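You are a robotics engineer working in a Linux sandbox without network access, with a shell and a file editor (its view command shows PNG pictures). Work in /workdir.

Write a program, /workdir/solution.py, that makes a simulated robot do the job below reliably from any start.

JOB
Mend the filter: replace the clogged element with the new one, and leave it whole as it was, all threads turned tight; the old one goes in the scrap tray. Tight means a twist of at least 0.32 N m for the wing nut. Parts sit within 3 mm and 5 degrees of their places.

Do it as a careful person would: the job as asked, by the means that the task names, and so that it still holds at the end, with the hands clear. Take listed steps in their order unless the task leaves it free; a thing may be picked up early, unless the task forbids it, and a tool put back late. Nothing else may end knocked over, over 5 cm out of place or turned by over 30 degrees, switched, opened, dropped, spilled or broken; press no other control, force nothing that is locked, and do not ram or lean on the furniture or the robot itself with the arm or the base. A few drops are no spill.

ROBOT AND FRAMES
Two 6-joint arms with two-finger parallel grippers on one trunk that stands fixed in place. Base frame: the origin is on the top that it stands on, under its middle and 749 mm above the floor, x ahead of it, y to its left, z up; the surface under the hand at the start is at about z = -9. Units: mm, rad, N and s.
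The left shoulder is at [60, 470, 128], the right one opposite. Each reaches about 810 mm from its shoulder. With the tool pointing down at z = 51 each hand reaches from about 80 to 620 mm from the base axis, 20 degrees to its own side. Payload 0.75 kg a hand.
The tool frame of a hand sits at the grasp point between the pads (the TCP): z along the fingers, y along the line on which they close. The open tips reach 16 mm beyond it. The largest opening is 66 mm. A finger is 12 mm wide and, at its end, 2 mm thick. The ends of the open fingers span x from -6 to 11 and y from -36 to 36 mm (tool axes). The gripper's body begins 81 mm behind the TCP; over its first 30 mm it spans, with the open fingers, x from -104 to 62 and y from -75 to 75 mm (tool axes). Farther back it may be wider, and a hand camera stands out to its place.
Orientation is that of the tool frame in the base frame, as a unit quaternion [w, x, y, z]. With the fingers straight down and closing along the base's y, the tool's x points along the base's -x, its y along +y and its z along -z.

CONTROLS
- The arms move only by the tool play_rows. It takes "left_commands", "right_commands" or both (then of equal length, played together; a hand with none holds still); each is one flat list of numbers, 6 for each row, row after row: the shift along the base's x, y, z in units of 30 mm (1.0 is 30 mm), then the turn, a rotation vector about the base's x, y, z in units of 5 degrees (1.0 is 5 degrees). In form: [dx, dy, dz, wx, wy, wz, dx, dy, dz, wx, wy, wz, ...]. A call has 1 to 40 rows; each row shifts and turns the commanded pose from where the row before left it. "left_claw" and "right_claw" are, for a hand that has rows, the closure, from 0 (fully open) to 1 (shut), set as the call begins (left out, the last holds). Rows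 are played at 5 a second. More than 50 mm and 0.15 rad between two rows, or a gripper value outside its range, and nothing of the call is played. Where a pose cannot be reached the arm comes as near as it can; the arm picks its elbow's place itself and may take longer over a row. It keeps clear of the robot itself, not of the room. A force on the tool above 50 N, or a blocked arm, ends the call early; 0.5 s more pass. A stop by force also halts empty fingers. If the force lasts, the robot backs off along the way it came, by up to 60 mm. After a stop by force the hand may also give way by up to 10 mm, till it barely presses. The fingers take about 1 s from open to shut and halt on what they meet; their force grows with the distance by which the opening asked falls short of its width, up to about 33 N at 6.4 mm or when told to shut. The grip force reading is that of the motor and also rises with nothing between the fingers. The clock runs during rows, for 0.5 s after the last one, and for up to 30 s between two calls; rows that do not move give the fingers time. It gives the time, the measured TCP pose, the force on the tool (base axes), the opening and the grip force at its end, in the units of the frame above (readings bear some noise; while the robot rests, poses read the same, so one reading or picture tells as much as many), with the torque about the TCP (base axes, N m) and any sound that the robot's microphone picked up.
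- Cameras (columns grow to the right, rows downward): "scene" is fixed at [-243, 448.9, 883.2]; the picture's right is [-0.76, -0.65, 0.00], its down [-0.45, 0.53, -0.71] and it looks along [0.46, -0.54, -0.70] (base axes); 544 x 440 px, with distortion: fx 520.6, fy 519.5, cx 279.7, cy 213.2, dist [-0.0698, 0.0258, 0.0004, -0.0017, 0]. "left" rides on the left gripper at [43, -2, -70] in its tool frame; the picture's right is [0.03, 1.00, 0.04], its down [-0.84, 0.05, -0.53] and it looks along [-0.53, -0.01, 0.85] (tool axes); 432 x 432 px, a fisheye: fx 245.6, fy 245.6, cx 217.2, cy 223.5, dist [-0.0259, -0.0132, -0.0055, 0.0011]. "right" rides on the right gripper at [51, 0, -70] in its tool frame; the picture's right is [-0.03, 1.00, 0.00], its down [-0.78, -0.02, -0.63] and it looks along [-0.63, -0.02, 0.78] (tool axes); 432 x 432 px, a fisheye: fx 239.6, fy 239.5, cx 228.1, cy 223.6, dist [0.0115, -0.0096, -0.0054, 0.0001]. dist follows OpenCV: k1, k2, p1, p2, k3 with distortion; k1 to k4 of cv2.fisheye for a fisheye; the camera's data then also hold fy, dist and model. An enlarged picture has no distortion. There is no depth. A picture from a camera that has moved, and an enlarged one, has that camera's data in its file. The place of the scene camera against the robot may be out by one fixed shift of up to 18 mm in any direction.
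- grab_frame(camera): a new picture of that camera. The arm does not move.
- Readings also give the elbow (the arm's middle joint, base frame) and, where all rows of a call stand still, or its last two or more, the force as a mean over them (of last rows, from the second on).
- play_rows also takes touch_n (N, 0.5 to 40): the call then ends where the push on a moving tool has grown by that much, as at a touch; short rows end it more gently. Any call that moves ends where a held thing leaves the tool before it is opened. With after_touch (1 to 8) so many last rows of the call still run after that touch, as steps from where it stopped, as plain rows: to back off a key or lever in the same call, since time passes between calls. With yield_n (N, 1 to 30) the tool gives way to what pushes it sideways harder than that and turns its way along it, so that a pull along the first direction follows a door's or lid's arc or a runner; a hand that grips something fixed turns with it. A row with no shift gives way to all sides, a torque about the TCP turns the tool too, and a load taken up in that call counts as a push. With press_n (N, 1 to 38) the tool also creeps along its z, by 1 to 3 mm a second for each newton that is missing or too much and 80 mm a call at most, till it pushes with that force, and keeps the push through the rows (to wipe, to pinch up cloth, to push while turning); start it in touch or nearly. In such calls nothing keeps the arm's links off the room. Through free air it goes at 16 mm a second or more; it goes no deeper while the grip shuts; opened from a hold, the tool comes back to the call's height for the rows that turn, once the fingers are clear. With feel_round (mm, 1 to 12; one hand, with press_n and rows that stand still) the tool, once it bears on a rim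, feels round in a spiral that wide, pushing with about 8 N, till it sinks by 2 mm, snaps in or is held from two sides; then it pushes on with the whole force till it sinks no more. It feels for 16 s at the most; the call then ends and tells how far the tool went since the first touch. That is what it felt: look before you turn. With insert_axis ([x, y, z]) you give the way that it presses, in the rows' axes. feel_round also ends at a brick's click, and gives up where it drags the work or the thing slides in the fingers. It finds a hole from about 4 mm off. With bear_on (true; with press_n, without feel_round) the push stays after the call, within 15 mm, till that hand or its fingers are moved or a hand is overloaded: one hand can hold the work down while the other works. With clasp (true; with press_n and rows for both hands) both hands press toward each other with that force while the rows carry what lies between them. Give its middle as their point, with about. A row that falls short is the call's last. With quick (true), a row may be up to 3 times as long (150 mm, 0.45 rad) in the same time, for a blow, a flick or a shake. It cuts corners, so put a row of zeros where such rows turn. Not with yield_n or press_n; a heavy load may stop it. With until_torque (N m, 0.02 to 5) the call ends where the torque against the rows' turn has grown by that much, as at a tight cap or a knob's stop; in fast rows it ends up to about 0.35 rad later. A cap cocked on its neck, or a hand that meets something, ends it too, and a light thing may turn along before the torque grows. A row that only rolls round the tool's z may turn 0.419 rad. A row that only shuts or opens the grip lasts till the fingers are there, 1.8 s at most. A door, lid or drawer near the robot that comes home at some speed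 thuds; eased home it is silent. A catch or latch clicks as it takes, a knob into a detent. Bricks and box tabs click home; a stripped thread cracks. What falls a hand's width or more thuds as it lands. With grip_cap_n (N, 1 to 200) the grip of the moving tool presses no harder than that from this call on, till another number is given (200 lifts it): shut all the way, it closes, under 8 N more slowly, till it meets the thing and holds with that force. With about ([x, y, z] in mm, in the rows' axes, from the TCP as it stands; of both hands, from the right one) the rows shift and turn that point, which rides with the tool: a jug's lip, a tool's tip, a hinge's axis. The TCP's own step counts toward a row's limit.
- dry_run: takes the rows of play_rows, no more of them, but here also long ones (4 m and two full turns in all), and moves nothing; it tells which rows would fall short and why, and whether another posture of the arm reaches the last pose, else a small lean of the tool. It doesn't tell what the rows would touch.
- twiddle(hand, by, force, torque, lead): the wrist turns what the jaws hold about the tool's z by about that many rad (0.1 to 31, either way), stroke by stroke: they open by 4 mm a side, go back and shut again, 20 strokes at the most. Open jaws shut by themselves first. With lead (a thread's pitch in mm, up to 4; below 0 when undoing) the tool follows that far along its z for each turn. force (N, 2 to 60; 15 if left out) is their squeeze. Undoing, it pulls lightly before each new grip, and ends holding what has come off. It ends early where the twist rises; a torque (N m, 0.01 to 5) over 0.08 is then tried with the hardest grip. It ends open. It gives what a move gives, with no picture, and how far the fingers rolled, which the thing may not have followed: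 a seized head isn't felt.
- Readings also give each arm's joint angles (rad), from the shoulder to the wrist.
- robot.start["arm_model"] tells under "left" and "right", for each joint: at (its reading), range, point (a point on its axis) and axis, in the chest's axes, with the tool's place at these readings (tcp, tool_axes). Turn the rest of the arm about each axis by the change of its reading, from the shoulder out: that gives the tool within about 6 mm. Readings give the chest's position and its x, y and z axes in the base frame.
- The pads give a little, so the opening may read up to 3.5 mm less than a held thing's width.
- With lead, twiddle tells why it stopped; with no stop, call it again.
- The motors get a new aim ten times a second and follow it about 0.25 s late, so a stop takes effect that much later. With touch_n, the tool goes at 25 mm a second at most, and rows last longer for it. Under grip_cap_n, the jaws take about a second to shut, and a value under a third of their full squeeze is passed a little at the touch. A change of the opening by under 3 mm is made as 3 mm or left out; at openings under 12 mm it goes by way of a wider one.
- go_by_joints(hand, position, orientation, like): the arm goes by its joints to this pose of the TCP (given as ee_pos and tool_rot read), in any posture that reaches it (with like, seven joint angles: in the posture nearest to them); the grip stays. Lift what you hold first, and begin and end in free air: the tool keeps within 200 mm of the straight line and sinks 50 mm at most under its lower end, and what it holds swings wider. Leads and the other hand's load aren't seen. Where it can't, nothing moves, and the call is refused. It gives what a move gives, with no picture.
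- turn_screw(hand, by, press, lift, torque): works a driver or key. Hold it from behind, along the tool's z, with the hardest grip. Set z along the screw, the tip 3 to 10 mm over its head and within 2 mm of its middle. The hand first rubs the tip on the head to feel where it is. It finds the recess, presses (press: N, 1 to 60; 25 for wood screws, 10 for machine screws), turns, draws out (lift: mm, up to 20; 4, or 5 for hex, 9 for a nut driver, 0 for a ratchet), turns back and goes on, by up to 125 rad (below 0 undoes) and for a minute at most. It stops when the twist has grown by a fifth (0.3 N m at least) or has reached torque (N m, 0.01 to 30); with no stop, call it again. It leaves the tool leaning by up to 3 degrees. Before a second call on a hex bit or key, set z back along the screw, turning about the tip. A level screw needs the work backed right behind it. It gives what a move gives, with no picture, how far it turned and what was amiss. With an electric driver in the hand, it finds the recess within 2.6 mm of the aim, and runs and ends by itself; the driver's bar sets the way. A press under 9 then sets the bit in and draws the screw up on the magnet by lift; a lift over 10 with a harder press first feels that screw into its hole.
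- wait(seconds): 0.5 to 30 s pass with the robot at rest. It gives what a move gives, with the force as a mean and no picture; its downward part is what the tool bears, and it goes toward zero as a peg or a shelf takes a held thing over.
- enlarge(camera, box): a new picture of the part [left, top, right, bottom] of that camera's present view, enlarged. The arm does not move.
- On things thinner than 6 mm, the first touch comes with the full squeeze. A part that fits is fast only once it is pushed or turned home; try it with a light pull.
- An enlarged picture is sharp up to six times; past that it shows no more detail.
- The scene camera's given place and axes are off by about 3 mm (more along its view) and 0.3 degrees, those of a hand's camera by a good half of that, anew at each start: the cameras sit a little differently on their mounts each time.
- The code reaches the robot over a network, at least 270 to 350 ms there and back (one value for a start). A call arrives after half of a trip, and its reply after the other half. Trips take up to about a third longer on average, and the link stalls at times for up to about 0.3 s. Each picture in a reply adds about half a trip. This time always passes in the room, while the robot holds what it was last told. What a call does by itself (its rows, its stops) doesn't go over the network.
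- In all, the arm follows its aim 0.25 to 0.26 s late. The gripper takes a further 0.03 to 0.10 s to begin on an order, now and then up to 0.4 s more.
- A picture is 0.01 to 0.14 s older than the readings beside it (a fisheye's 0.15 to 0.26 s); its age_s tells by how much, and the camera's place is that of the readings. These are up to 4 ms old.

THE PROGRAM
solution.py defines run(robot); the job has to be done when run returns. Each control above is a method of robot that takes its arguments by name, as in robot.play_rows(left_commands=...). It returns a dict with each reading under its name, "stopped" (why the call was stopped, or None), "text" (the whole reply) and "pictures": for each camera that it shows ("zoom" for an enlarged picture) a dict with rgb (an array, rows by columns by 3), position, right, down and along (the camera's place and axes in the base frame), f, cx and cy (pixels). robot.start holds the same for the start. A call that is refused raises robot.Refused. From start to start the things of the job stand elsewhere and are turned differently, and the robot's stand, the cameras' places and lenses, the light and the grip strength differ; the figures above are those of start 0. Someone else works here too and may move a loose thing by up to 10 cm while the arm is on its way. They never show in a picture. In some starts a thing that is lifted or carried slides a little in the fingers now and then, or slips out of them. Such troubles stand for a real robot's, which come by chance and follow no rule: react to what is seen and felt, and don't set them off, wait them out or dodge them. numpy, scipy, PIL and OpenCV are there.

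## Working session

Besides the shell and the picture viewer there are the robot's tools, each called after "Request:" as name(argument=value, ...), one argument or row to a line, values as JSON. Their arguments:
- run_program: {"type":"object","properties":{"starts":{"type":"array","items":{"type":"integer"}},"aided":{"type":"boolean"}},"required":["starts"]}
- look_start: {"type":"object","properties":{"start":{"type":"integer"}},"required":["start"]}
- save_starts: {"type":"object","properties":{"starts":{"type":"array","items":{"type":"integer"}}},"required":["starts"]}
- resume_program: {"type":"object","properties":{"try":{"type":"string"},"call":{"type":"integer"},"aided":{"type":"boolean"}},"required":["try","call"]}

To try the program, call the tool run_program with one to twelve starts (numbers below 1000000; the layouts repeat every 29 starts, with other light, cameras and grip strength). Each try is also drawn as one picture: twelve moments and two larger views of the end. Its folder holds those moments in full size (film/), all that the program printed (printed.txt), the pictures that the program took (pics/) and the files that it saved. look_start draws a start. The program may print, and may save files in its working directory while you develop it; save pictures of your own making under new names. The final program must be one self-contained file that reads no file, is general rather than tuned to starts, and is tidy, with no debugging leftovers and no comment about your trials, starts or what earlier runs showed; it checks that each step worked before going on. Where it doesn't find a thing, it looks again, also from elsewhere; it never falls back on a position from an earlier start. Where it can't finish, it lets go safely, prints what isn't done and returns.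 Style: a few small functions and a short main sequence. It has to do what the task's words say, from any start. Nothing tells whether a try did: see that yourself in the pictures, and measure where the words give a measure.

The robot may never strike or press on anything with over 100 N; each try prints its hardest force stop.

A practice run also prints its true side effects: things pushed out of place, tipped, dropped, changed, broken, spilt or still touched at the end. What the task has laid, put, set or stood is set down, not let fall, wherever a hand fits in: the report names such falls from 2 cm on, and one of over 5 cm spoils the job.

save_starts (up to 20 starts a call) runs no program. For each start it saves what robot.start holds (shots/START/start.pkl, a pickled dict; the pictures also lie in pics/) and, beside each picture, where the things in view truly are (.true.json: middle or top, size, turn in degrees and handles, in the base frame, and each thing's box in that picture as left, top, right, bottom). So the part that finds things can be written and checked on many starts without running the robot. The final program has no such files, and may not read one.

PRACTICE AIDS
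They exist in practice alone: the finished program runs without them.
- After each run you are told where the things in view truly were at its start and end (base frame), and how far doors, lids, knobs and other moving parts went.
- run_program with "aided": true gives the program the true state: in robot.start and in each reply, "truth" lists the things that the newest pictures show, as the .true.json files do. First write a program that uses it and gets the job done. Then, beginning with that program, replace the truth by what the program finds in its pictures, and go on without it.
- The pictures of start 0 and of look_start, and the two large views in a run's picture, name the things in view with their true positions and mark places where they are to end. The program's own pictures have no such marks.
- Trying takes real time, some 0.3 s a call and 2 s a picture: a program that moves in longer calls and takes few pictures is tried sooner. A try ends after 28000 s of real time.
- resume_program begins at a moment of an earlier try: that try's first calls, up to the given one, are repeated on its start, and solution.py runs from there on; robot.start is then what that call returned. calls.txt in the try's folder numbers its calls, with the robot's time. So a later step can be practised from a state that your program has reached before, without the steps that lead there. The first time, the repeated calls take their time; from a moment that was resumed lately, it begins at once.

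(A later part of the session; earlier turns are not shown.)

```bash
cd /workdir; sed -n 420,900p solution.py
```

```text
        self.aim = self.joints
        self.hold_still()
        first = View(robot.start["pictures"][side])
        self.mount = inv(self.tool) @ first.camera
        fingers = np.vstack([grid(5, 0.5) + (12, y, -25) for y in (-50, 50)])
        grey = np.nanmedian(first.sample(first.project(apply(self.tool, fingers))), 0) + 5
        self.gains = np.clip(grey.mean() / grey, 0.8, 1.25)

    def chain(self, joints):
        """The tool's pose, and a point on each joint's axis and that axis."""
        frames = [self.chest]
        for point, axes in zip(self.model["point"], rot(self.model["axis"] * (joints - self.model["at"])[:, None])):
            frames.append(frames[-1] @ pose(point - axes @ point, axes))
        points = np.array([apply(f, p) for f, p in zip(frames, self.model["point"])])
        axes = np.array([f[:3, :3] @ a for f, a in zip(frames, self.model["axis"])])
        return frames[-1] @ axes_pose(self.model["tcp"], self.model["tool_axes"]), points, axes

    def load(self, joints):
        """The torque of the arm's own weight on each joint."""
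        tool, points, axes = self.chain(joints)
        middles = points[[1, 3]].mean(0), points[[3, 5]].mean(0), apply(tool, (-10, 0, -130))
        return sum((np.cross(middle - points, -Z * weight) * axes).sum(1) * (np.arange(7) <= last) / 1000
                   for middle, weight, last in zip(middles, LINK_WEIGHTS, (1, 3, 6)))

    def bend(self, joints):
        """By how much the joints truly stand off these readings."""
        return self.errors[:7] + self.errors[7:] * self.load(joints)

    def true_pose(self, joints):
        return self.chain(joints + self.bend(joints))[0]

    @property
    def tool(self):
        return self.true_pose(self.joints)

    def solve(self, target, joints):
        """The joint angles near the given ones that put the chain's tool at the target."""
        for _ in range(30):
            tool, points, axes = self.chain(joints)
            miss = np.r_[target[:3, 3] - tool[:3, 3], 200 * rotvec(target[:3, :3] @ tool[:3, :3].T)]
            if norm(miss) < 0.01:
                return joints
            step = np.linalg.lstsq(np.c_[np.cross(axes, tool[:3, 3] - points), 200 * axes].T, miss, rcond=1e-6)[0]
            joints = joints + step * min(1, 0.3 / np.abs(step).max())
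        raise Trouble(f"the {self.side} arm does not reach {target[:3, 3].round()}")

    def note(self, reply):
        w, x, y, z = reply[self.side + "_tool_rot"]
        read = pose(reply[self.side + "_ee_pos"], Rotation.from_quat([x, y, z, w]).as_matrix())
        self.joints = self.solve(read, np.array(reply[self.side + "_joint angles"]))
        self.width = reply[self.side + "_width"]
        self.push = reply[self.side + "_contact_force"][2]
        self.twist = reply[self.side + "_ft_torque"][2]
        self.reply = reply

    def hold_still(self):
        """Commands the present pose outright, so that the rows that follow start from a known command."""
        aim = self.joints - SAG * self.load(self.joints)
        tool = self.chain(aim)[0]
        orientation = np.roll(Rotation.from_matrix(tool[:3, :3]).as_quat(), 1)
        with contextlib.suppress(self.robot.Refused):
            self.note(self.robot.go_by_joints(hand=self.side, position=tool[:3, 3].tolist(),
                                              orientation=orientation.tolist(), like=aim.tolist()))
            self.aim = aim

    def play(self, aims, **options):
        """Sends the motors through these joint angles, one to a row, and checks that the arm has followed."""
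        rows, goals = [], []
        for before, after in zip([self.aim, *aims], aims):
            a, b = self.chain(before)[0], self.chain(after)[0]
            row = np.r_[(b - a)[:3, 3] / 30, np.degrees(rotvec(b[:3, :3] @ a[:3, :3].T)) / 5]
            count = 1 + int(max(norm(row[:3]), norm(row[3:])) / 1.65)
            rows += [row / count] * count
            goals += list(np.linspace(before, after, count + 1)[1:])
        for first in range(0, len(rows), 40):
            commands = {self.side + "_commands": np.ravel(rows[first:first + 40]).tolist()}
            self.note(self.robot.play_rows(**commands, **options))
            self.aim = goals[first:first + 40][-1]
            reason = self.reply["stopped"]
            if reason or np.abs(self.aim - self.joints)[:6].max() > 0.09:
                self.aim = self.joints
                self.hold_still()
                raise Halted(reason or f"the {self.side} arm did not follow")

    def roll_to(self, target):
        """How far the wrist has to turn for this pose."""
        return self.sense * (wrap(self.solve(target, self.joints)[6] - self.errors[6]) - self.joints[6])

    def course(self, target, pace):
        """The joint readings along the straight way to a pose, and the share of the way at each."""
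        start, roll = self.tool, self.roll_to(target)
        shift, swing = (target - start)[:3, 3], rotvec(target[:3, :3] @ rot(-Z * roll) @ start[:3, :3].T)
        count = 1 + int(1.5 * max(norm(shift), 200 * norm(swing + roll * target[:3, 2])) / pace)
        parts, course = np.polyval([-2, 3, 0, 0], np.linspace(0, 1, count + 1)), [self.joints]
        for part in parts[1:]:
            axes = rot(part * swing) @ start[:3, :3] @ rot(Z * part * roll)
            true = self.solve(pose(start[:3, 3] + part * shift, axes), course[-1])
            course.append(true - self.bend(true - self.bend(true)))
        return np.clip(course, *self.model["range"].T), parts

    def move(self, target, pace=26.0, free=True):
        """Moves the tool to a pose, leading each joint by its friction; learns from moves in free air."""
        course, parts = self.course(target, pace)
        rates = np.diff(course, axis=0) / np.diff(parts)[:, None]
        leads = np.sign(rates) * (np.abs(rates) > 0.0012) * FRICTION
        aims = [joints + self.bias + lead - SAG * self.load(joints) for joints, lead in zip(course[1:], leads)]
        self.play(aims + aims[-1:] * 2)
        if free:
            if self.push > 18 and (self.tool - target)[2, 3] > 4:
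                raise Halted(f"the {self.side} hand came down on something")
            self.bias = np.clip(self.bias + 0.4 * (course[-1] - self.joints), -0.012, 0.012)

    def settle(self, target, within=0.5, height=1.0, pace=26.0):
        """Moves to a pose in free air and corrects till the tool is about that close to it."""
        for leeway in np.linspace(1, 2, 12):
            miss = norm((target - self.tool)[:3, 3] / [within, within, height])
            swing = norm(rotvec(target[:3, :3] @ self.tool[:3, :3].T))
            if max(miss, 50 * swing / within) < leeway:
                return
            self.move(target, pace)

    def lower(self, target, beyond=0.0):
        """Goes down to a pose or beyond it in short steps, till something bears the tool; returns the way left."""
        pushes, lead, left = [3.0], 0.0, (self.tool - target)[2, 3]
        while left > 1 - beyond and lead < 8:
            before, wanted = left, max(left - np.clip(left / 3, 2.5, 6), -beyond)
            self.move(raised(target, wanted - lead), 5, free=False)
            left = (self.tool - target)[2, 3]
            if left < before - 1:
                pushes.append(self.push)
            elif self.push > np.percentile(pushes, 30) + 7:
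                break
            lead = max(0, lead + 0.4 * (left - wanted))
        return left

    def rise(self, height, pace=8.0):
        """Moves straight up; returns how far the tool followed."""
        before = self.tool
        self.move(raised(before, height), pace, free=False)
        return (self.tool - before)[2, 3]

    def roll(self, angle, pace=0.14):
        """Turns the wrist alone, clockwise from above; a push or pull on the tool stays."""
        aims = np.linspace(self.aim, self.aim + self.sense * angle * np.eye(7)[6], 2 + int(abs(angle) / pace))
        self.play([*aims[1:], aims[-1]])

    def claw(self, closure, squeeze=200):
        self.play([self.aim] * 3, grip_cap_n=squeeze, **{self.side + "_claw": closure})

    def hand(self, place, yaw=0.0, lean=0.0):
        """The pose with the fingers down, turned by yaw from the arm's heading and leaning outward."""
        return pose(place, rot(Z * (heading(place - self.shoulder) + yaw)) @ rot(-Y * lean) @ DOWN)

    def spare_reach(self, tool):
        """By about how much the arm takes this pose clear of the trunk, with its elbow and its wrist still bent."""
        wrist = apply(tool, (0, 0, -200)) - self.shoulder
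        forearm = rot(unit(np.cross(Z, wrist)) * np.arccos(min(norm(wrist) / 606, 1))) @ unit(wrist)
        bend = np.arccos(np.clip(forearm @ tool[:3, 2], -1, 1))
        return min(588 - norm(wrist), norm(wrist[:2]) - 130, 200 * (bend - 0.33), clearance(tool, TRUNK) - 3)

    def look(self, points=None):
        """A picture of the hand's camera, enlarged onto these points if any are given."""
        if points is None:
            view = View(self.robot.grab_frame(camera=self.side)["pictures"][self.side], self.gains)
        else:
            whole = View(self.robot.start["pictures"][self.side])
            whole.camera = self.tool @ self.mount
            pixels, size = whole.project(points), len(whole.image)
            half = np.clip(np.ptp(pixels, axis=0).max() / 2, 36, 150)
            middle = np.clip((pixels.min(0) + pixels.max(0)) / 2, half, size - half)
            box = np.r_[middle - half, middle + half].astype(int).tolist()
            view = View(self.robot.enlarge(camera=self.side, box=box)["pictures"]["zoom"], self.gains)
        view.camera = self.tool @ self.mount
        return view


# ---------------------------------------------------------------- finding the filter, calibrating on it


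def rest(arm, yaw=0.0):
    """Takes the hand up and out of the way, where it looks over the table."""
    arm.move(arm.hand(arm.home, yaw))


def measure_mount(arm):
    """Corrects the camera's place on the hand by where it shows the fingers."""
    for yaw, enough in ((0, 0.85), (0.6, 0.8), (-0.6, 0.7), (0, 0.55)):
        rest(arm, yaw)
        view = arm.look(hull(arm.tool, 40, -10, TIP))
        seen, share = clearest(fit(view, fingers_outline(arm.width), arm.tool @ pose(offset), [2.5] * 3 + [0.003] * 3)
                               for offset in itertools.product((0, -4, 4), repeat=3))
        if share > enough:
            arm.mount = inv(seen) @ view.camera
            return
    raise Trouble(f"the {arm.side} camera does not show the fingers")


def spot_filter(view, guess, reach):
    """The likeliest pose of the whole filter near a guess, as fit returns it."""
    yaws, found = np.array([pose(-120 * Z, rot(Z * yaw)) for yaw in np.arange(-20, 20) * np.pi / 40]), []
    for cover in likeliest(view, cover_rim, shifted(raised(guess, 120), grid(reach, 3.5)), 1 + reach // 80, 40):
        cover = fit(view, cover_rim, cover, [20, 20, 10, 0.01, 0.01, 0.01])[0]
        bases = np.vstack([cover @ turn(lean) @ yaws for lean in grid(0.16, 0.025)])
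        base = bases[scores(view, base_outline, bases).argmax()]
        found.append(fit(view, filter_outline, base, [20, 20, 30, 0.05, 0.05, 0.2]))
    return clearest(found)


def calibrate(arms, sightings, base):
    """Fits the arms' errors to their sightings of the filter; returns its pose, its scale and the misfit."""
    def unpack(values):
        for arm, errors in zip(arms, values[5:].reshape(2, 14)):
            arm.errors = errors
        return pose(values[:3]) @ base @ turn(Z * values[3]), 1 + values[4]

    def misfits(values):
        frame, scale = unpack(values)
        cameras = [step_of(inv(arm.true_pose(joints) @ arm.mount) @ frame @ pose(seen[:3, 3] * scale, seen[:3, :3]))
                   for arm, joints, seen in sightings]
        return np.r_[np.ravel(np.divide(cameras, [0.3] * 3 + [0.0013] * 3)), values / spread]

    joint_spread = [0.02, 0.015, 1, 0.03, 0.06, 0.06, 0.06, 1, 0.002, 1, 0.008, 0.01, 0.01, 0.01]
    spread = np.array([30, 30, 15, 0.2, 0.1] + joint_spread * 2)
    result = least_squares(misfits, np.zeros(33), x_scale=spread, loss="soft_l1", f_scale=2, max_nfev=25)
    return *unpack(result.x), np.percentile(np.abs(result.fun), 85)


def viewpoint(arm, place, yaw=0.0, lean=0.0):
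    """A pose of the hand at this place; farther back and leaning if the arm is too short, and clear of the mast."""
    outward = unit((place - arm.shoulder) * [1, 1, 0])
    for ahead in range(0, 100, 5):
        tools = (arm.hand(place + X * ahead - outward * 130 * more, yaw * (1 - 0.7 * more), lean + more)
                 for more in np.linspace(0, 0.9, 31))
        tool = next((tool for tool in tools if arm.spare_reach(tool) > 0), None)
        if tool is not None and clearance(tool, MAST) > 15:
            return tool
    raise Trouble(f"the {arm.side} arm does not reach {np.round(place)}")


VIEWPOINTS = (((-10, 0, 250), 0, 0), ((-30, 45, 225), -0.7, 0), ((-90, 0, 225), 0, 0.35),
              ((-30, -45, 225), 0.7, 0), ((5, 0, 210), 0.3, 0), ((-5, 0, 205), -0.3, 0))


def sight_filter(arm, base):
    """Looks at the filter from several sides; returns the joints and the camera's pose against it for each."""
    sightings, guess = [], base
    for offset, yaw, lean in VIEWPOINTS:
        place = base[:3, 3] + arm.hand(base[:3, 3])[:3, :3] @ DOWN @ offset
        arm.settle(viewpoint(arm, place, yaw, lean), 3, 6)
        view = arm.look(np.vstack([hull(guess, 95, 0, 0), hull(guess, 40, 130, 130)]))
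        seen, share = spot_filter(view, guess, 60)
        if share > 0.55:
            sightings.append((arm, arm.joints, inv(seen) @ view.camera))
            guess = pose(seen[:3, 3], base[:3, :3])
    arm.move(raised(arm.tool, 10))
    rest(arm)
    return sightings


def find_filter(robot, arms):
    """Roughly where the filter stands, from the first pictures or else from new ones."""
    def views():
        yield from (View(robot.start["pictures"][name]) for name in ("right", "left", "scene"))
        for arm, yaw in itertools.product(arms, (0, 0.5, -0.5)):
            rest(arm, yaw)
            yield arm.look()

    for view in views():
        seen, share = spot_filter(view, pose(250 * X), 330)
        if share > 0.65:
            eye = view.camera[:3, 3]
            place = eye + (seen[:3, 3] - eye) * eye[2] / (eye[2] - seen[2, 3])
            return pose(place, rot(Z * np.arctan2(seen[1, 0], seen[0, 0])))
    raise Trouble("the filter was not found")


def survey(robot):
    """Calibrates both arms; returns them, the filter's pose and its size against the nominal one."""
    arms = [Arm(robot, side) for side in ("left", "right")]
    for arm in arms:
        measure_mount(arm)
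    base = find_filter(robot, arms)
    for allowed in (2, 3, 5):
        left, right = (sight_filter(arm, base) for arm in arms)
        base, scale, misfit = calibrate(arms, left + right, base)
        if misfit < allowed and min(len(left), len(right)) >= 3:
            return arms, base, scale
    raise Trouble("the filter could not be measured")


# ---------------------------------------------------------------- the things on the bench

STUD_TOP, THREAD_TOP = 147.0, 140.6

# The ways in which each part can rest, by its tilt in degrees: its outline, radius and height, the height
# at which the fingertips hold it, its width between them, and whether it is round from above.
WAYS = {
    "wing nut": {0: (nut_outline, 22, 24, 2, 18, False),
                 50: (lying(nut_side, 2, 8.6, 0.87), 26, 36, 4, 18, False),
                 102: (lying(nut_side, 14, 6.4, 1.78, np.pi / 2), 22, 19, 1, 43, False)},
    "cover": {0: (cover_outline, 29, 14, 2, 58, True), 90: (lying(cover_side, 4.7), 29, 58, 25, 58, False),
              180: (cover_underside, 29, 14, 5, 58, True)},
    "sight ring": {0: (ring_outline, 29, 26, 5, 58, True), 90: (lying(ring_side, 13), 32, 58, 25, 58, False)},
    "old element": {0: (old_outline, 29, 58, 34, 58, True), 90: (lying(element_side, 29), 41, 58, 25, 58, False)},
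    "new element": {0: (new_outline, 29, 58, 34, 58, True), 90: (lying(new_side, 29), 41, 58, 25, 58, False)},
}


class Part:
    """A loose part. Its frame is level and lies under its middle."""

    def __init__(self, name, tint, seat, scale):
        self.name, self.tint, self.scale = name, tint, scale
        self.frame, self.seat, self.held = seat, seat, None
        self.set_down, self.failed_grips = False, []
        self.lies(0)

    def lies(self, tilt):
        """Takes the part to rest at this tilt; a toppled nut also rocks toward either side."""
        outline, *sizes, self.round = WAYS[self.name][tilt]
        self.tilt, self.outline = tilt, scaled(outline, self.scale)
        self.radius, self.height, self.hold, self.span = np.multiply(sizes, self.scale)
        self.rocks = self.name == "wing nut" and tilt > 0


class Bench:
    """The arms, the filter's pose and size, and where its parts and the scrap tray were last seen."""

    def __init__(self, arms, base, scale):
        self.arms = sorted(arms, key=lambda arm: norm(arm.shoulder - base[:3, 3]))
        self.base, self.scale, self.tray = base, scale, None
        self.stud_top = base[2, 3] + STUD_TOP * scale
        self.parts = [Part(name, tint, raised(base, height * scale), scale) for name, tint, height
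                      in zip(WAYS, (BRASS, BLUE, AMBER, DARK, AMBER), (132.6, 120, 94, 36, 36))]
        self.nut, self.cover, self.ring, self.old, self.new = self.parts
        self.covered, self.backdrop = self.table()[..., 0] > 240, np.empty((0, 3))

    def obstacles(self, site):
        """Points on the trunk, the stud and the parts, except on what stands at the site of the work."""
        posts = [(self.base, 5, STUD_TOP * self.scale)] + [(p.frame, p.radius, p.height) for p in self.parts]
        return np.vstack([TRUNK] + [hull(frame, radius, *np.arange(top, 0, -30))
                                    for frame, radius, top in posts if norm((frame - site)[:2, 3]) > 20])

    def apart(self, points, part):
        """How far these points lie from the nearest of the other parts."""
        return np.min([across(points, other.frame[:3, 3]) for other in self.parts if other is not part], 0)

    def on_stud(self, frame):
        return norm((frame - self.base)[:2, 3]) < 25

    def table(self, height=0.0):
        """A square grid of points over the table, 5 mm apart."""
        x, y = np.mgrid[-100:600:5, -850:850:5]
        return np.dstack([x, y, np.full(x.shape, self.base[2, 3] + height)])

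    def note(self, view):
        """Updates the backdrop: whatever else stands ahead is taken to rise from its near edge, like the leaflet."""
        points = self.table()
        self.covered &= ~bare_in(view, points)
        other = self.covered & (self.apart(points, None) > 60)
        for frame in (self.base, self.tray):
            other &= frame is None or across(points, frame[:3, 3]) > 115
        other = ndimage.binary_opening(other, iterations=2)
        points[..., 2] += np.minimum(11 * other.cumsum(0), 290)
        self.backdrop = points[::3, ::3][other[::3, ::3]]
        return view


def match(view, part, frames):
    """The likeliest pose of a part, at or near one of these, and the share of its outline that shows there."""
    return clearest(fit(view, part.outline, guess, [2, 2, 2, 0.1 if part.rocks else 0.01, 0.01, 0.2], 1.5)
                    for guess in likeliest(view, part.outline, frames, 4, 2.8, 1.5))


def poses_near(part, guess, reach, heights, swing):
    frames = shifted(guess, np.vstack([grid(reach, max(reach / 8, 1)) + Z * z for z in heights]))
    return frames if part.round else np.vstack([frames @ turn(Z * yaw) for yaw in np.arange(-swing, swing, 0.13)])


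def sight(arm, part, guess, reach, heights=(-3, 0, 3)):
    """Looks for a part close to a guess, as match."""
    view = arm.look(hull(guess, part.radius + reach + 5, min(heights), max(heights) + part.height))
    fits = [match(view, part, frames) for frames in (guess[None], poses_near(part, guess, reach, heights, 1.6))]
    return clearest(fits)


def see(arm, part, reach):
    """Measures anew where a part is."""
    frame, share = sight(arm, part, part.frame, reach)
    if share < 0.5:
        raise Trouble(f"the {part.name} is not where it was expected")
    part.frame = level(frame)


def overviews(bench, arm):
    """Pictures of the table all round the arm's resting place."""
    take_turn(bench, arm)
    for yaw in np.array([0, 1, -1, 2, -2]) * -np.sign(arm.shoulder[1]):
        travel(bench, arm, arm.hand(arm.home, yaw))
        yield bench.note(arm.look())


def candidates(bench, part, view):
    """The places that look most like the upright part, then like a patch of its colour, those in the open first."""
    def places(least, most):
        return shifted(pose(), table[(least < bare) & (bare < most) & (across(table, view.camera[:3, 3]) < 400)])

    table = bench.table()
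    bare = ndimage.uniform_filter(bare_in(view, table) * 1.0, 35)
    patch = np.hstack([circle(share * part.span, part.height / 2, part.tint, 24) for share in (0.4, 0.65)])
    yield from likeliest(view, part.outline, places(0.1, 2), 2 * part.round, 50, 4)
    for frames in (places(0.5, 2), places(0.1, 0.5)):
        yield from likeliest(view, lambda eye: patch, frames, 3, 50, 0.37 * part.span)


def recognise(arm, part, guess, reach):
    """Looks for a part near a guess, however it may lie; returns as match, and its tilt."""
    view, fits, marks = arm.look(hull(guess, 45 + reach, 0, 50)), [], []
    for tilt in reversed(WAYS[part.name]):
        part.lies(tilt)
        for yaw in np.arange(1 if part.round else 6) * np.pi / 3:
            frame, share = match(view, part, poses_near(part, guess @ turn(Z * yaw), reach, [0], 0.53))
            fits.append((frame, share, tilt))
            marks.append(share - 0.25 * part.rocks)  # seen aslant, an upright nut has a toppled one's silhouette
    return fits[np.argmax(marks)]


def search(bench, part):
    """Looks over the table till the part is seen alike from two places."""
    part.lies(0)
    first = "left" if part.frame[1, 3] > 100 else "right"
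    for arm in sorted(bench.arms, key=lambda arm: arm.side != first):
        for view in overviews(bench, arm):
            for guess in candidates(bench, part, view):
                frame, share, tilt = recognise(arm, part, guess, 0.8 * part.radius)
                if share > 0.62 and bench.apart(frame[:3, 3], part) > 35:
                    arm.move(pose(arm.home + 80 * unit((view.camera - frame)[:3, 3] * [1, 1, 0]), arm.tool[:3, :3]))
                    _, again, tilt_again = recognise(arm, part, level(frame), 6)
                    if share + again > 1.3 and tilt_again == tilt:
                        part.frame = level(frame)
                        return part.lies(tilt)
    raise Trouble(f"the {part.name} was not found")


def bare_in(view, table):
    """The points of the table at which the picture shows plain green, neither as dark as a finger nor paper-white."""
    shades = ndimage.median_filter(np.log(np.nan_to_num(view.sample(view.project(table))) + 20), (3, 3, 1))
    plain = ndimage.morphological_gradient(shades, (3, 3, 1)).max(-1) < 0.2
    light = shades[..., 1] - np.median(shades[across(table, view.camera[:3, 3]) < 200, 1])
    return plain & (-0.6 < light) & (light < 0.4) & (ndimage.median_filter(view.tinge(table, NOT_GREEN), 7) < -0.015)


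def free_spot(bench, arm, part, bearing=0.0):
    """A pose on bare table between the arms' plates, with room for the hand: upright, or leaning at a bearing."""
    table = bench.table()
    apart = bench.apart(table, part)
    away, outward = across(table, arm.shoulder), unit((table - arm.shoulder) * [1, 1, 0]) @ rot(-Z * bearing)
    nearest, farthest, overhangs = (240, 370, (30, 95, 160)) if bearing else (210, 460, (0,))
    handy = (apart > 110) & (nearest < away) & (away < farthest) & (np.abs(table[..., 1]) < 520)
    ample = np.interp(np.minimum(away - 142, across(table, 0) - 45), (65, 160), (72, 120))  # less near the trunk
    cells = np.moveaxis([table + outward * overhang - table[0, 0] for overhang in overhangs], -1, 0)[:2] / 5
    bare = np.minimum(apart, across(table, part.frame[:3, 3])) < 50
    past_tray = across(np.linspace(bench.base[:3, 3], table, 16), bench.tray[:3, 3]).min(0) < 110
    for view in overviews(bench, arm):
        bare |= bare_in(view, table)
        clear = np.minimum(ndimage.distance_transform_edt(np.pad(bare, 1), 5)[1:-1, 1:-1], apart + 10)
        room = handy * np.minimum(ndimage.map_coordinates(clear, cells, order=1).min(0), ample)
        room -= past_tray * 0.85 * np.maximum(room - 72, 0)  # good parts are better not carried over the scrap
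        if room.max() > 105:
            break
    if room.max() < 65:
        raise Trouble(f"there is no room to lay the {part.name} down")
    return pose(table.reshape(-1, 3)[np.argmax(20 * room - across(table, bench.base[:3, 3]))])


def tray_in(bench, view):
    """The middle of the tray's floor, if the picture shows the whole tray."""
    table = bench.table(28)
    red = (view.tinge(table, NOT_GREEN) > 0.1) & (view.tinge(table, BRASS) > 0.3)
    for border in cv2.findContours(red.astype(np.uint8), cv2.RETR_EXTERNAL, cv2.CHAIN_APPROX_NONE)[0]:
        middle, sides, _ = cv2.minAreaRect(table[border[:, 0, 1], border[:, 0, 0], :2].astype(np.float32))
```

```bash
cd /workdir; sed -n 900,1400p solution.py
```

```text
        middle, sides, _ = cv2.minAreaRect(table[border[:, 0, 1], border[:, 0, 0], :2].astype(np.float32))
        if 105 < min(sides) < 175 and 130 < max(sides) < 205:
            return pose([*middle, bench.base[2, 3] + 4])
    return None


def find_tray(bench):
    for arm in sorted(bench.arms, key=lambda arm: arm.side):
        for view in overviews(bench, arm):
            if (tray := tray_in(bench, view)) is not None:
                bench.tray = tray
                return tray
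    raise Trouble("the scrap tray was not found")


# ---------------------------------------------------------------- picking and placing

YAWS = np.linspace(-2.4, 2.4, 25)
LEANS = np.arange(-7, 12) * 0.08
HOPELESS = 18  # no grip that costs more is tried


def crowding(tools, points):
    return max(0, 25 - min(clearance(tool, points) for tool in tools)) / 10


def aloft(bench, tool, below=0.0):
    """The pose straight above at which the fingers, and what hangs this far below them, clear the filter."""
    return raised(tool, max(0, bench.base[2, 3] + 158 * bench.scale + 12 + TIP + below - tool[2, 3]))


def cross_over(bench, arm, end):
    """Moves the raised hand to a pose; bends the way if the straight one passes the mast or the backdrop."""
    way = [arm.true_pose(joints) for joints in arm.course(end, 50)[0]]
    ends = way[0], end
    if crowding(way, MAST) > crowding(ends, MAST) + 0.3:
        detour = way[len(way) // 2]
        detour[:2, 3] = 230 * unit(sum(unit(tool[:2, 3]) for tool in ends))
        arm.move(detour)
    elif crowding(way, bench.backdrop) > crowding(ends, bench.backdrop) + 0.3:
        detour = min(way, key=lambda tool: clearance(tool, bench.backdrop))
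        inward = (arm.shoulder - detour[:3, 3]) * [1, 1, 0]
        arm.move(pose(unit(inward) * np.clip(norm(inward) - 170, 0, 80)) @ detour)
    arm.move(end)


def travel(bench, arm, target):
    """Goes up, across and down to a pose."""
    if norm((target - arm.tool)[:2, 3]) > 10 or norm(rotvec(target[:3, :3] @ arm.tool[:3, :3].T)) > 0.2:
        below = arm.part.hold if arm.part else 0
        start = aloft(bench, arm.tool, below)
        if (start - arm.tool)[2, 3] > 2:
            arm.move(start, 15, free=False)
        cross_over(bench, arm, aloft(bench, target, below))
        if arm.part is None:
            arm.hold_still()
    arm.move(target, 15)


def take_turn(bench, arm):
    """Sends every other arm out of this one's way."""
    for other in bench.arms:
        if other is not arm and norm(other.tool[:3, 3] - other.home) > 20:
            travel(bench, other, other.hand(other.home))
    return arm


def grip_pose(arm, part, frame, yaw, lean=0.0):
    """Puts the middle of the fingertips on the part, or their lowest corner if it is held at its foot."""
    tips = arm.hand(frame[:3, 3] + Z * part.hold, yaw, lean)
    return tips @ pose((-min(part.span / 12, 3.4) - 7 * lean * (part.hold < 10), 0, -TIP))


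def yaws_along(arm, frame):
    """The hand's yaws at which the fingers close along the frame's y axis."""
    yaws = wrap(heading(frame[:, 0]) - heading(frame[:3, 3] - arm.shoulder) + np.array([0, np.pi]))
    return yaws[np.abs(yaws) < 2.8]


def handiest(bench, arm, part, frame, lean, yaws=YAWS, failed=()):
    """The cost and the yaw of the handiest grip on the part at this place, unlike those that have failed."""
    points, choices = bench.obstacles(frame), [(np.inf, 0.0)]
    on_table = not bench.on_stud(frame) and frame is not bench.tray
    backdrop = bench.backdrop[on_table & (across(bench.backdrop, frame[:3, 3]) < 220)]
    for yaw in yaws:
        low = grip_pose(arm, part, frame, yaw, lean)
        high = aloft(bench, low, part.hold)
        if (spare := min(arm.spare_reach(low), arm.spare_reach(high))) > 0:
            strain = 0.3 * abs(yaw) + max(0, 7 - spare) / 15
            likeness = max([(grip[:3, 1] @ low[:3, 1]) ** 2 for grip in failed], default=0)
            squeeze, brush = (crowding([low, (low + high) / 2, high], things) for things in (points, backdrop))
            cramp = squeeze * max(1, squeeze / 2) + np.interp(brush, (0, 1.5, 4, 10), (0, 0.8, 6, 9))
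            choices.append((strain + 2 * likeness + cramp, yaw))
    return min(choices)


def best_yaw(bench, arm, part, frame, lean, yaws):
    cost, yaw = handiest(bench, arm, part, frame, lean, yaws, part.failed_grips)
    if cost > HOPELESS:
        raise Trouble(f"the {arm.side} hand does not get at the {part.name}")
    return yaw


def plan(bench, part, goal):
    """The arm and the lean that suit both the part's place and the goal; best upright, else leaning outward."""
    most, dislike = (0.5, 6) if part.hold < 10 else (0.9, 1)  # a low grip leaves little room over the table
    choices = []
    for arm, lean in itertools.product(bench.arms, LEANS[LEANS < most]):
        yaws = YAWS if part.round or bench.on_stud(part.frame) else yaws_along(arm, part.frame)
        cost = handiest(bench, arm, part, part.frame, lean, yaws)[0] + handiest(bench, arm, part, goal, lean)[0]
        choices.append((cost + max(dislike * lean, -12 * lean), arm, lean))
    cost, arm, lean = min(choices, key=lambda choice: choice[0])
    if cost > HOPELESS:
        raise Trouble(f"no hand gets at the {part.name}")
    return take_turn(bench, arm), lean


def holds(arm, part):
    return arm.part is part and -5 < arm.width - part.span < 4


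def seize(arm, part):
    arm.claw(1, 8 if part.rocks else 200)
    arm.part, part.held = part, inv(arm.tool) @ part.frame
    part.held[1, 3] = 0  # the fingers centre it
    part.set_down, part.failed_grips = False, []
    if not holds(arm, part):
        raise Trouble(f"the fingers did not close on the {part.name}")


def check_hold(arm, part):
    """Measures how the part sits in the fingers, in which it may have slid; returns its pose."""
    if not holds(arm, part):
        raise Trouble(f"the {part.name} has left the fingers")
    view = arm.look(hull(arm.tool @ part.held, part.radius + 10, -5, part.height))
    kept = match(view, part, (arm.tool @ part.held)[None])
    slid = match(view, part, arm.tool @ shifted(part.held, grid(12, 1.2)[:, [0, 2, 1]]))
    frame, share = slid if slid[1] > kept[1] + 0.05 else kept
    if share > 0.45:
        part.held = inv(arm.tool) @ frame
    return arm.tool @ part.held


def pick(bench, arm, part, lean, yaws=YAWS):
    """Looks at the part from close above, lowers the open fingers round it and grips it."""
    over = part.height - part.hold
    try:
        for height, reach in ((max(over + 35, 70), 14), (over + 8, 4)):
            yaw = best_yaw(bench, arm, part, part.frame, lean, yaws if part.round else yaws_along(arm, part.frame))
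            travel(bench, arm, raised(grip_pose(arm, part, part.frame, yaw, lean), height))
            see(arm, part, reach)
        grip = grip_pose(arm, part, part.frame, yaw, lean)
        arm.settle(raised(grip, over + 6))
        if arm.lower(grip) > 3:
            raise Halted(f"the fingers did not get round the {part.name}")
    except Halted:
        part.failed_grips.append(arm.tool)
        raise
    arm.settle(grip, 0.9, 0.8)
    seize(arm, part)


def upright_over(tool, held, goal):
    """The tool's pose, near the given one, that stands the held part upright at the goal."""
    tool = turn(np.cross((tool @ held)[:3, 2], Z)) @ tool
    return pose((goal - tool @ held)[:3, 3]) @ tool


def bring(bench, arm, part, goal, tool):
    """Carries the held part to above the goal; returns the tool's pose, near the one given, that puts it there."""
    entry, within = (bench.stud_top - goal[2, 3], 0.4) if bench.on_stud(goal) else (50, 1.5)
    travel(bench, arm, raised(upright_over(tool, part.held, goal), entry + 20))
    check_hold(arm, part)
    tool = upright_over(tool, part.held, goal)
    arm.settle(raised(tool, entry + 7), within, 3 * within)
    return tool


def slip_on(bench, arm, part, goal, tool):
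    """Lowers the held part over the stud, feeling round for it if the hole misses."""
    offsets = grid(2.6, 1.1)
    for offset in offsets[np.argsort(norm(offsets))]:
        target = pose(offset) @ upright_over(tool, part.held, goal)
        if offset.any():
            arm.rise(4)
            arm.settle(raised(target, (arm.tool - target)[2, 3]))
        arm.lower(target, 6)
        if check_hold(arm, part)[2, 3] < min(goal[2, 3] + 6, bench.stud_top - 3.5):
            return
    raise Trouble(f"the {part.name} does not go onto the stud")


def let_go(arm, closure=0.0):
    arm.rise(0)
    arm.claw(closure)
    arm.part = None


def place(bench, arm, part, goal, lean, yaws=YAWS):
    """Sets the held part down at the goal and checks that it stands there."""
    yaw = best_yaw(bench, arm, part, goal, lean, yaws)
    tool = bring(bench, arm, part, goal, grip_pose(arm, part, goal, yaw, lean))
    if bench.on_stud(goal):
        slip_on(bench, arm, part, goal, tool)
    elif abs(arm.lower(tool, 15)) > 12:
        raise Trouble(f"the {part.name} did not come down on the table")
    let_go(arm)
    part.frame, part.set_down = level(arm.tool @ part.held), True
    arm.rise(part.height - part.hold + 15)
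    see(arm, part, 10)


# ---------------------------------------------------------------- the wing nut

HALF_STROKE = 1.6
TIGHT = 0.85  # N m as the motors read it: the 0.32 asked for, plus a margin for the friction of the joints


def hover_over_nut(bench):
    """Brings the nearer hand over the stud; returns it and the yaw round which it has room for a half turn."""
    arm, nut, points = plan(bench, bench.nut, bench.nut.seat)[0], bench.nut, bench.obstacles(bench.base)

    def cost(middle):
        tools = [grip_pose(arm, nut, nut.seat, middle + yaw) for yaw in np.linspace(-1.7, 1.7, 15)]
        return 0.1 * abs(middle) + np.mean([crowding([tool], points) ** 2 for tool in tools])

    middle = min(np.linspace(-1.2, 1.2, 13), key=cost)
    travel(bench, arm, raised(grip_pose(arm, nut, nut.frame, middle), 35))
    return arm, middle


def grip_nut(bench, arm, near):
    """Turns the open hand to about this yaw, looks at the nut and grips it low on its hub; returns the yaw."""
    nut = bench.nut
    arm.roll(arm.roll_to(arm.hand(arm.tool[:3, 3], near)))
    see(arm, nut, 4)
    off = wrap(yaws_along(arm, nut.frame)[0] - near, np.pi)
    yaw = near + np.sign(off) * max(abs(off) - 0.3, 0)
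    yaw -= np.pi * np.sign(yaw) * (abs(yaw) > 2.85)
    gap = (nut.frame - nut.seat)[2, 3]
    arm.settle(raised(grip_pose(arm, nut, nut.frame, yaw), 1 - np.clip(gap, 0, 3)), 0.8, 1.6, 8)
    seize(arm, nut)
    return yaw


def lift_nut(bench, arm):
    """Pulls lightly on the held nut; tells whether it has come off the stud."""
    start = arm.tool
    for height in (4, 6.5, 9, 12):
        arm.move(raised(start, height), 8, free=False)
        if arm.push < -7.5 and (arm.tool - start)[2, 3] < height / 3:
            return False
    return check_hold(arm, bench.nut)[2, 3] > bench.stud_top - 3


def unscrew(bench):
    """Turns the nut off in half turns; ends holding it."""
    arm, middle = hover_over_nut(bench)
    for _ in range(22):
        arm.roll(grip_nut(bench, arm, middle - HALF_STROKE) - middle - HALF_STROKE)
        if (bench.nut.frame - bench.base)[2, 3] > (THREAD_TOP - 2) * bench.scale and lift_nut(bench, arm):
            return
        let_go(arm, 0.1)
    raise Trouble("the wing nut does not come off")


def turn_down(arm, angle, step):
    """Turns the held nut clockwise, in shorter steps once it resists; tells whether it has come tight."""
    while angle > 0.01:
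        arm.roll(min(step, angle))
        angle -= step
        if arm.twist > 0.27:
            step = 0.04
        if arm.twist > TIGHT:
            return True
    return False


def tighten(bench, nut):
    """Turns the nut down the stud in half turns till it is tight on the cover."""
    shift(bench, nut, on_thread)
    arm, middle = hover_over_nut(bench)
    for stroke in range(22):
        yaw = grip_nut(bench, arm, middle + HALF_STROKE)
        wary = stroke < 2 or (nut.frame - nut.seat)[2, 3] < 1.8
        arm.rise(-3)
        tight = turn_down(arm, yaw - middle + HALF_STROKE, 0.16 if wary else 0.65)
        let_go(arm, 0.1)
        if tight:
            break
    arm.rise(40)
    see(arm, nut, 4)
    if not tight or (nut.frame - nut.seat)[2, 3] > 2.5:
        shift(bench, nut, aside)
        raise Trouble("the wing nut did not come tight on the cover")


# ---------------------------------------------------------------- the job
# A destination gives the pose to which a part still has to go, or None once it is there.

def aside(bench, part):
    return free_spot(bench, bench.arms[0], part) if bench.on_stud(part.frame) else None


def in_tray(bench, part):
    tray = find_tray(bench)
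    return None if part.set_down and norm((tray - part.frame)[:3, 3]) < 40 else tray


def on_seat(bench, part):
    return None if part.set_down and norm((part.seat - part.frame)[:3, 3]) < 3.5 else part.seat


def on_thread(bench, part):
    start = raised(bench.base, THREAD_TOP * bench.scale)
    return start if not bench.on_stud(part.frame) or (part.frame - start)[2, 3] > 3 else None


def shift(bench, part, destination):
    """Takes a part to its destination and checks that it is there."""
    if (goal := destination(bench, part)) is None:
        return
    arm, lean = plan(bench, part, goal)
    if part is bench.nut and bench.on_stud(part.frame):
        unscrew(bench)
    else:
        pick(bench, arm, part, lean)
    place(bench, arm, part, goal, lean)
    if destination(bench, part) is not None:
        raise Trouble(f"the {part.name} did not come to its place")


def tip_up(bench, part):
    """Lays a toppled part where there is room, its top away from the arm, and raises that top."""
    arm, lean = plan(bench, part, part.frame)
    ahead, about = np.sign(arm.shoulder[1]) * np.array([0.8, 0.8 - np.pi])
    spot = free_spot(bench, arm, part, ahead)
    pick(bench, arm, part, lean)
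    place(bench, arm, part, spot, lean, [ahead if part.held[0, 0] > 0 else about])
    pick(bench, arm, part, -0.68, [ahead])
    tool = arm.hand(spot[:3, 3], about, np.radians(min(part.tilt, 90)) - 0.68) @ pose(-TIP * Z)
    arm.rise(50)
    arm.move(raised(tool, 55), 15)
    arm.lower(tool)
    let_go(arm)
    arm.rise(60)
    part.lies(90 if part.tilt == 180 else 0)
    part.frame = level(pose(spot[:3, 3], tool[:3, :3]))


def find_upright(bench, part):
    """Finds a part on the table and stands it up if it has toppled."""
    for _ in range(3):
        search(bench, part)
        if not part.tilt:
            return
        while part.tilt:
            tip_up(bench, part)
    raise Trouble(f"the {part.name} does not stand upright")


def relocate(bench, part):
    """Finds a part again: on the stud, or else anywhere on the table."""
    arm = take_turn(bench, bench.arms[0])
    travel(bench, arm, viewpoint(arm, bench.base[:3, 3] + Z * (STUD_TOP * bench.scale + 60)))
    part.lies(0)
    frame, share = sight(arm, part, part.seat, 4, range(-3, 13, 3))
    if share > 0.6:
        part.frame = level(frame)
    else:
        find_upright(bench, part)


def lay_down(bench, arm, part):
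    """Sets the held part down on a free spot or, failing that, on whatever lies below it."""
    with contextlib.suppress(Trouble):
        lean = np.arccos(min(1, -arm.tool[2, 2]))
        place(bench, arm, part, free_spot(bench, arm, part), lean)
    if holds(arm, part):
        with contextlib.suppress(Trouble):
            arm.lower(raised(arm.tool, (bench.base - arm.tool @ part.held)[2, 3]))


def free_hands(bench):
    """Lets go of a part that is on the stud, sets any other down first, and raises the hands."""
    for arm in bench.arms:
        part = arm.part
        if part and holds(arm, part):
            arm.rise(0)
            frame = arm.tool @ part.held
            if not (bench.on_stud(frame) and frame[2, 3] < bench.stud_top - 4):
                lay_down(bench, arm, part)
        let_go(arm)
        arm.move(aloft(bench, arm.tool), 15, free=False)


def persist(bench, part, step):
    """Does a step; after a mishap it frees the hands, finds the part again and starts the step over."""
    for attempt in range(7):
        try:
            if attempt:
                free_hands(bench)
                relocate(bench, part)
            return step(bench, part)
        except Trouble as trouble:
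            print(f"Mishap: {trouble}")
    raise Trouble(f"the {part.name} could not be handled")


STEPS = (("find the new element", "new", find_upright),
         ("take off the wing nut", "nut", partial(shift, destination=aside)),
         ("take off the cover", "cover", partial(shift, destination=aside)),
         ("take off the sight ring", "ring", partial(shift, destination=aside)),
         ("put the old element in the tray", "old", partial(shift, destination=in_tray)),
         ("fit the new element", "new", partial(shift, destination=on_seat)),
         ("refit the sight ring", "ring", partial(shift, destination=on_seat)),
         ("refit the cover", "cover", partial(shift, destination=on_seat)),
         ("screw the wing nut on tight", "nut", tighten))


def run(robot):
    to_do = list(STEPS)
    try:
        bench = Bench(*survey(robot))
        try:
            find_tray(bench)
            for _, part, step in STEPS:
                persist(bench, getattr(bench, part), step)
                to_do.pop(0)
        finally:
            free_hands(bench)
            take_turn(bench, None)
    except (Trouble, robot.Refused) as trouble:
        print(f"Stopped: {trouble}")
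    print("Not done: " + "; ".join(step[0] for step in to_do) if to_do else "Done")
```

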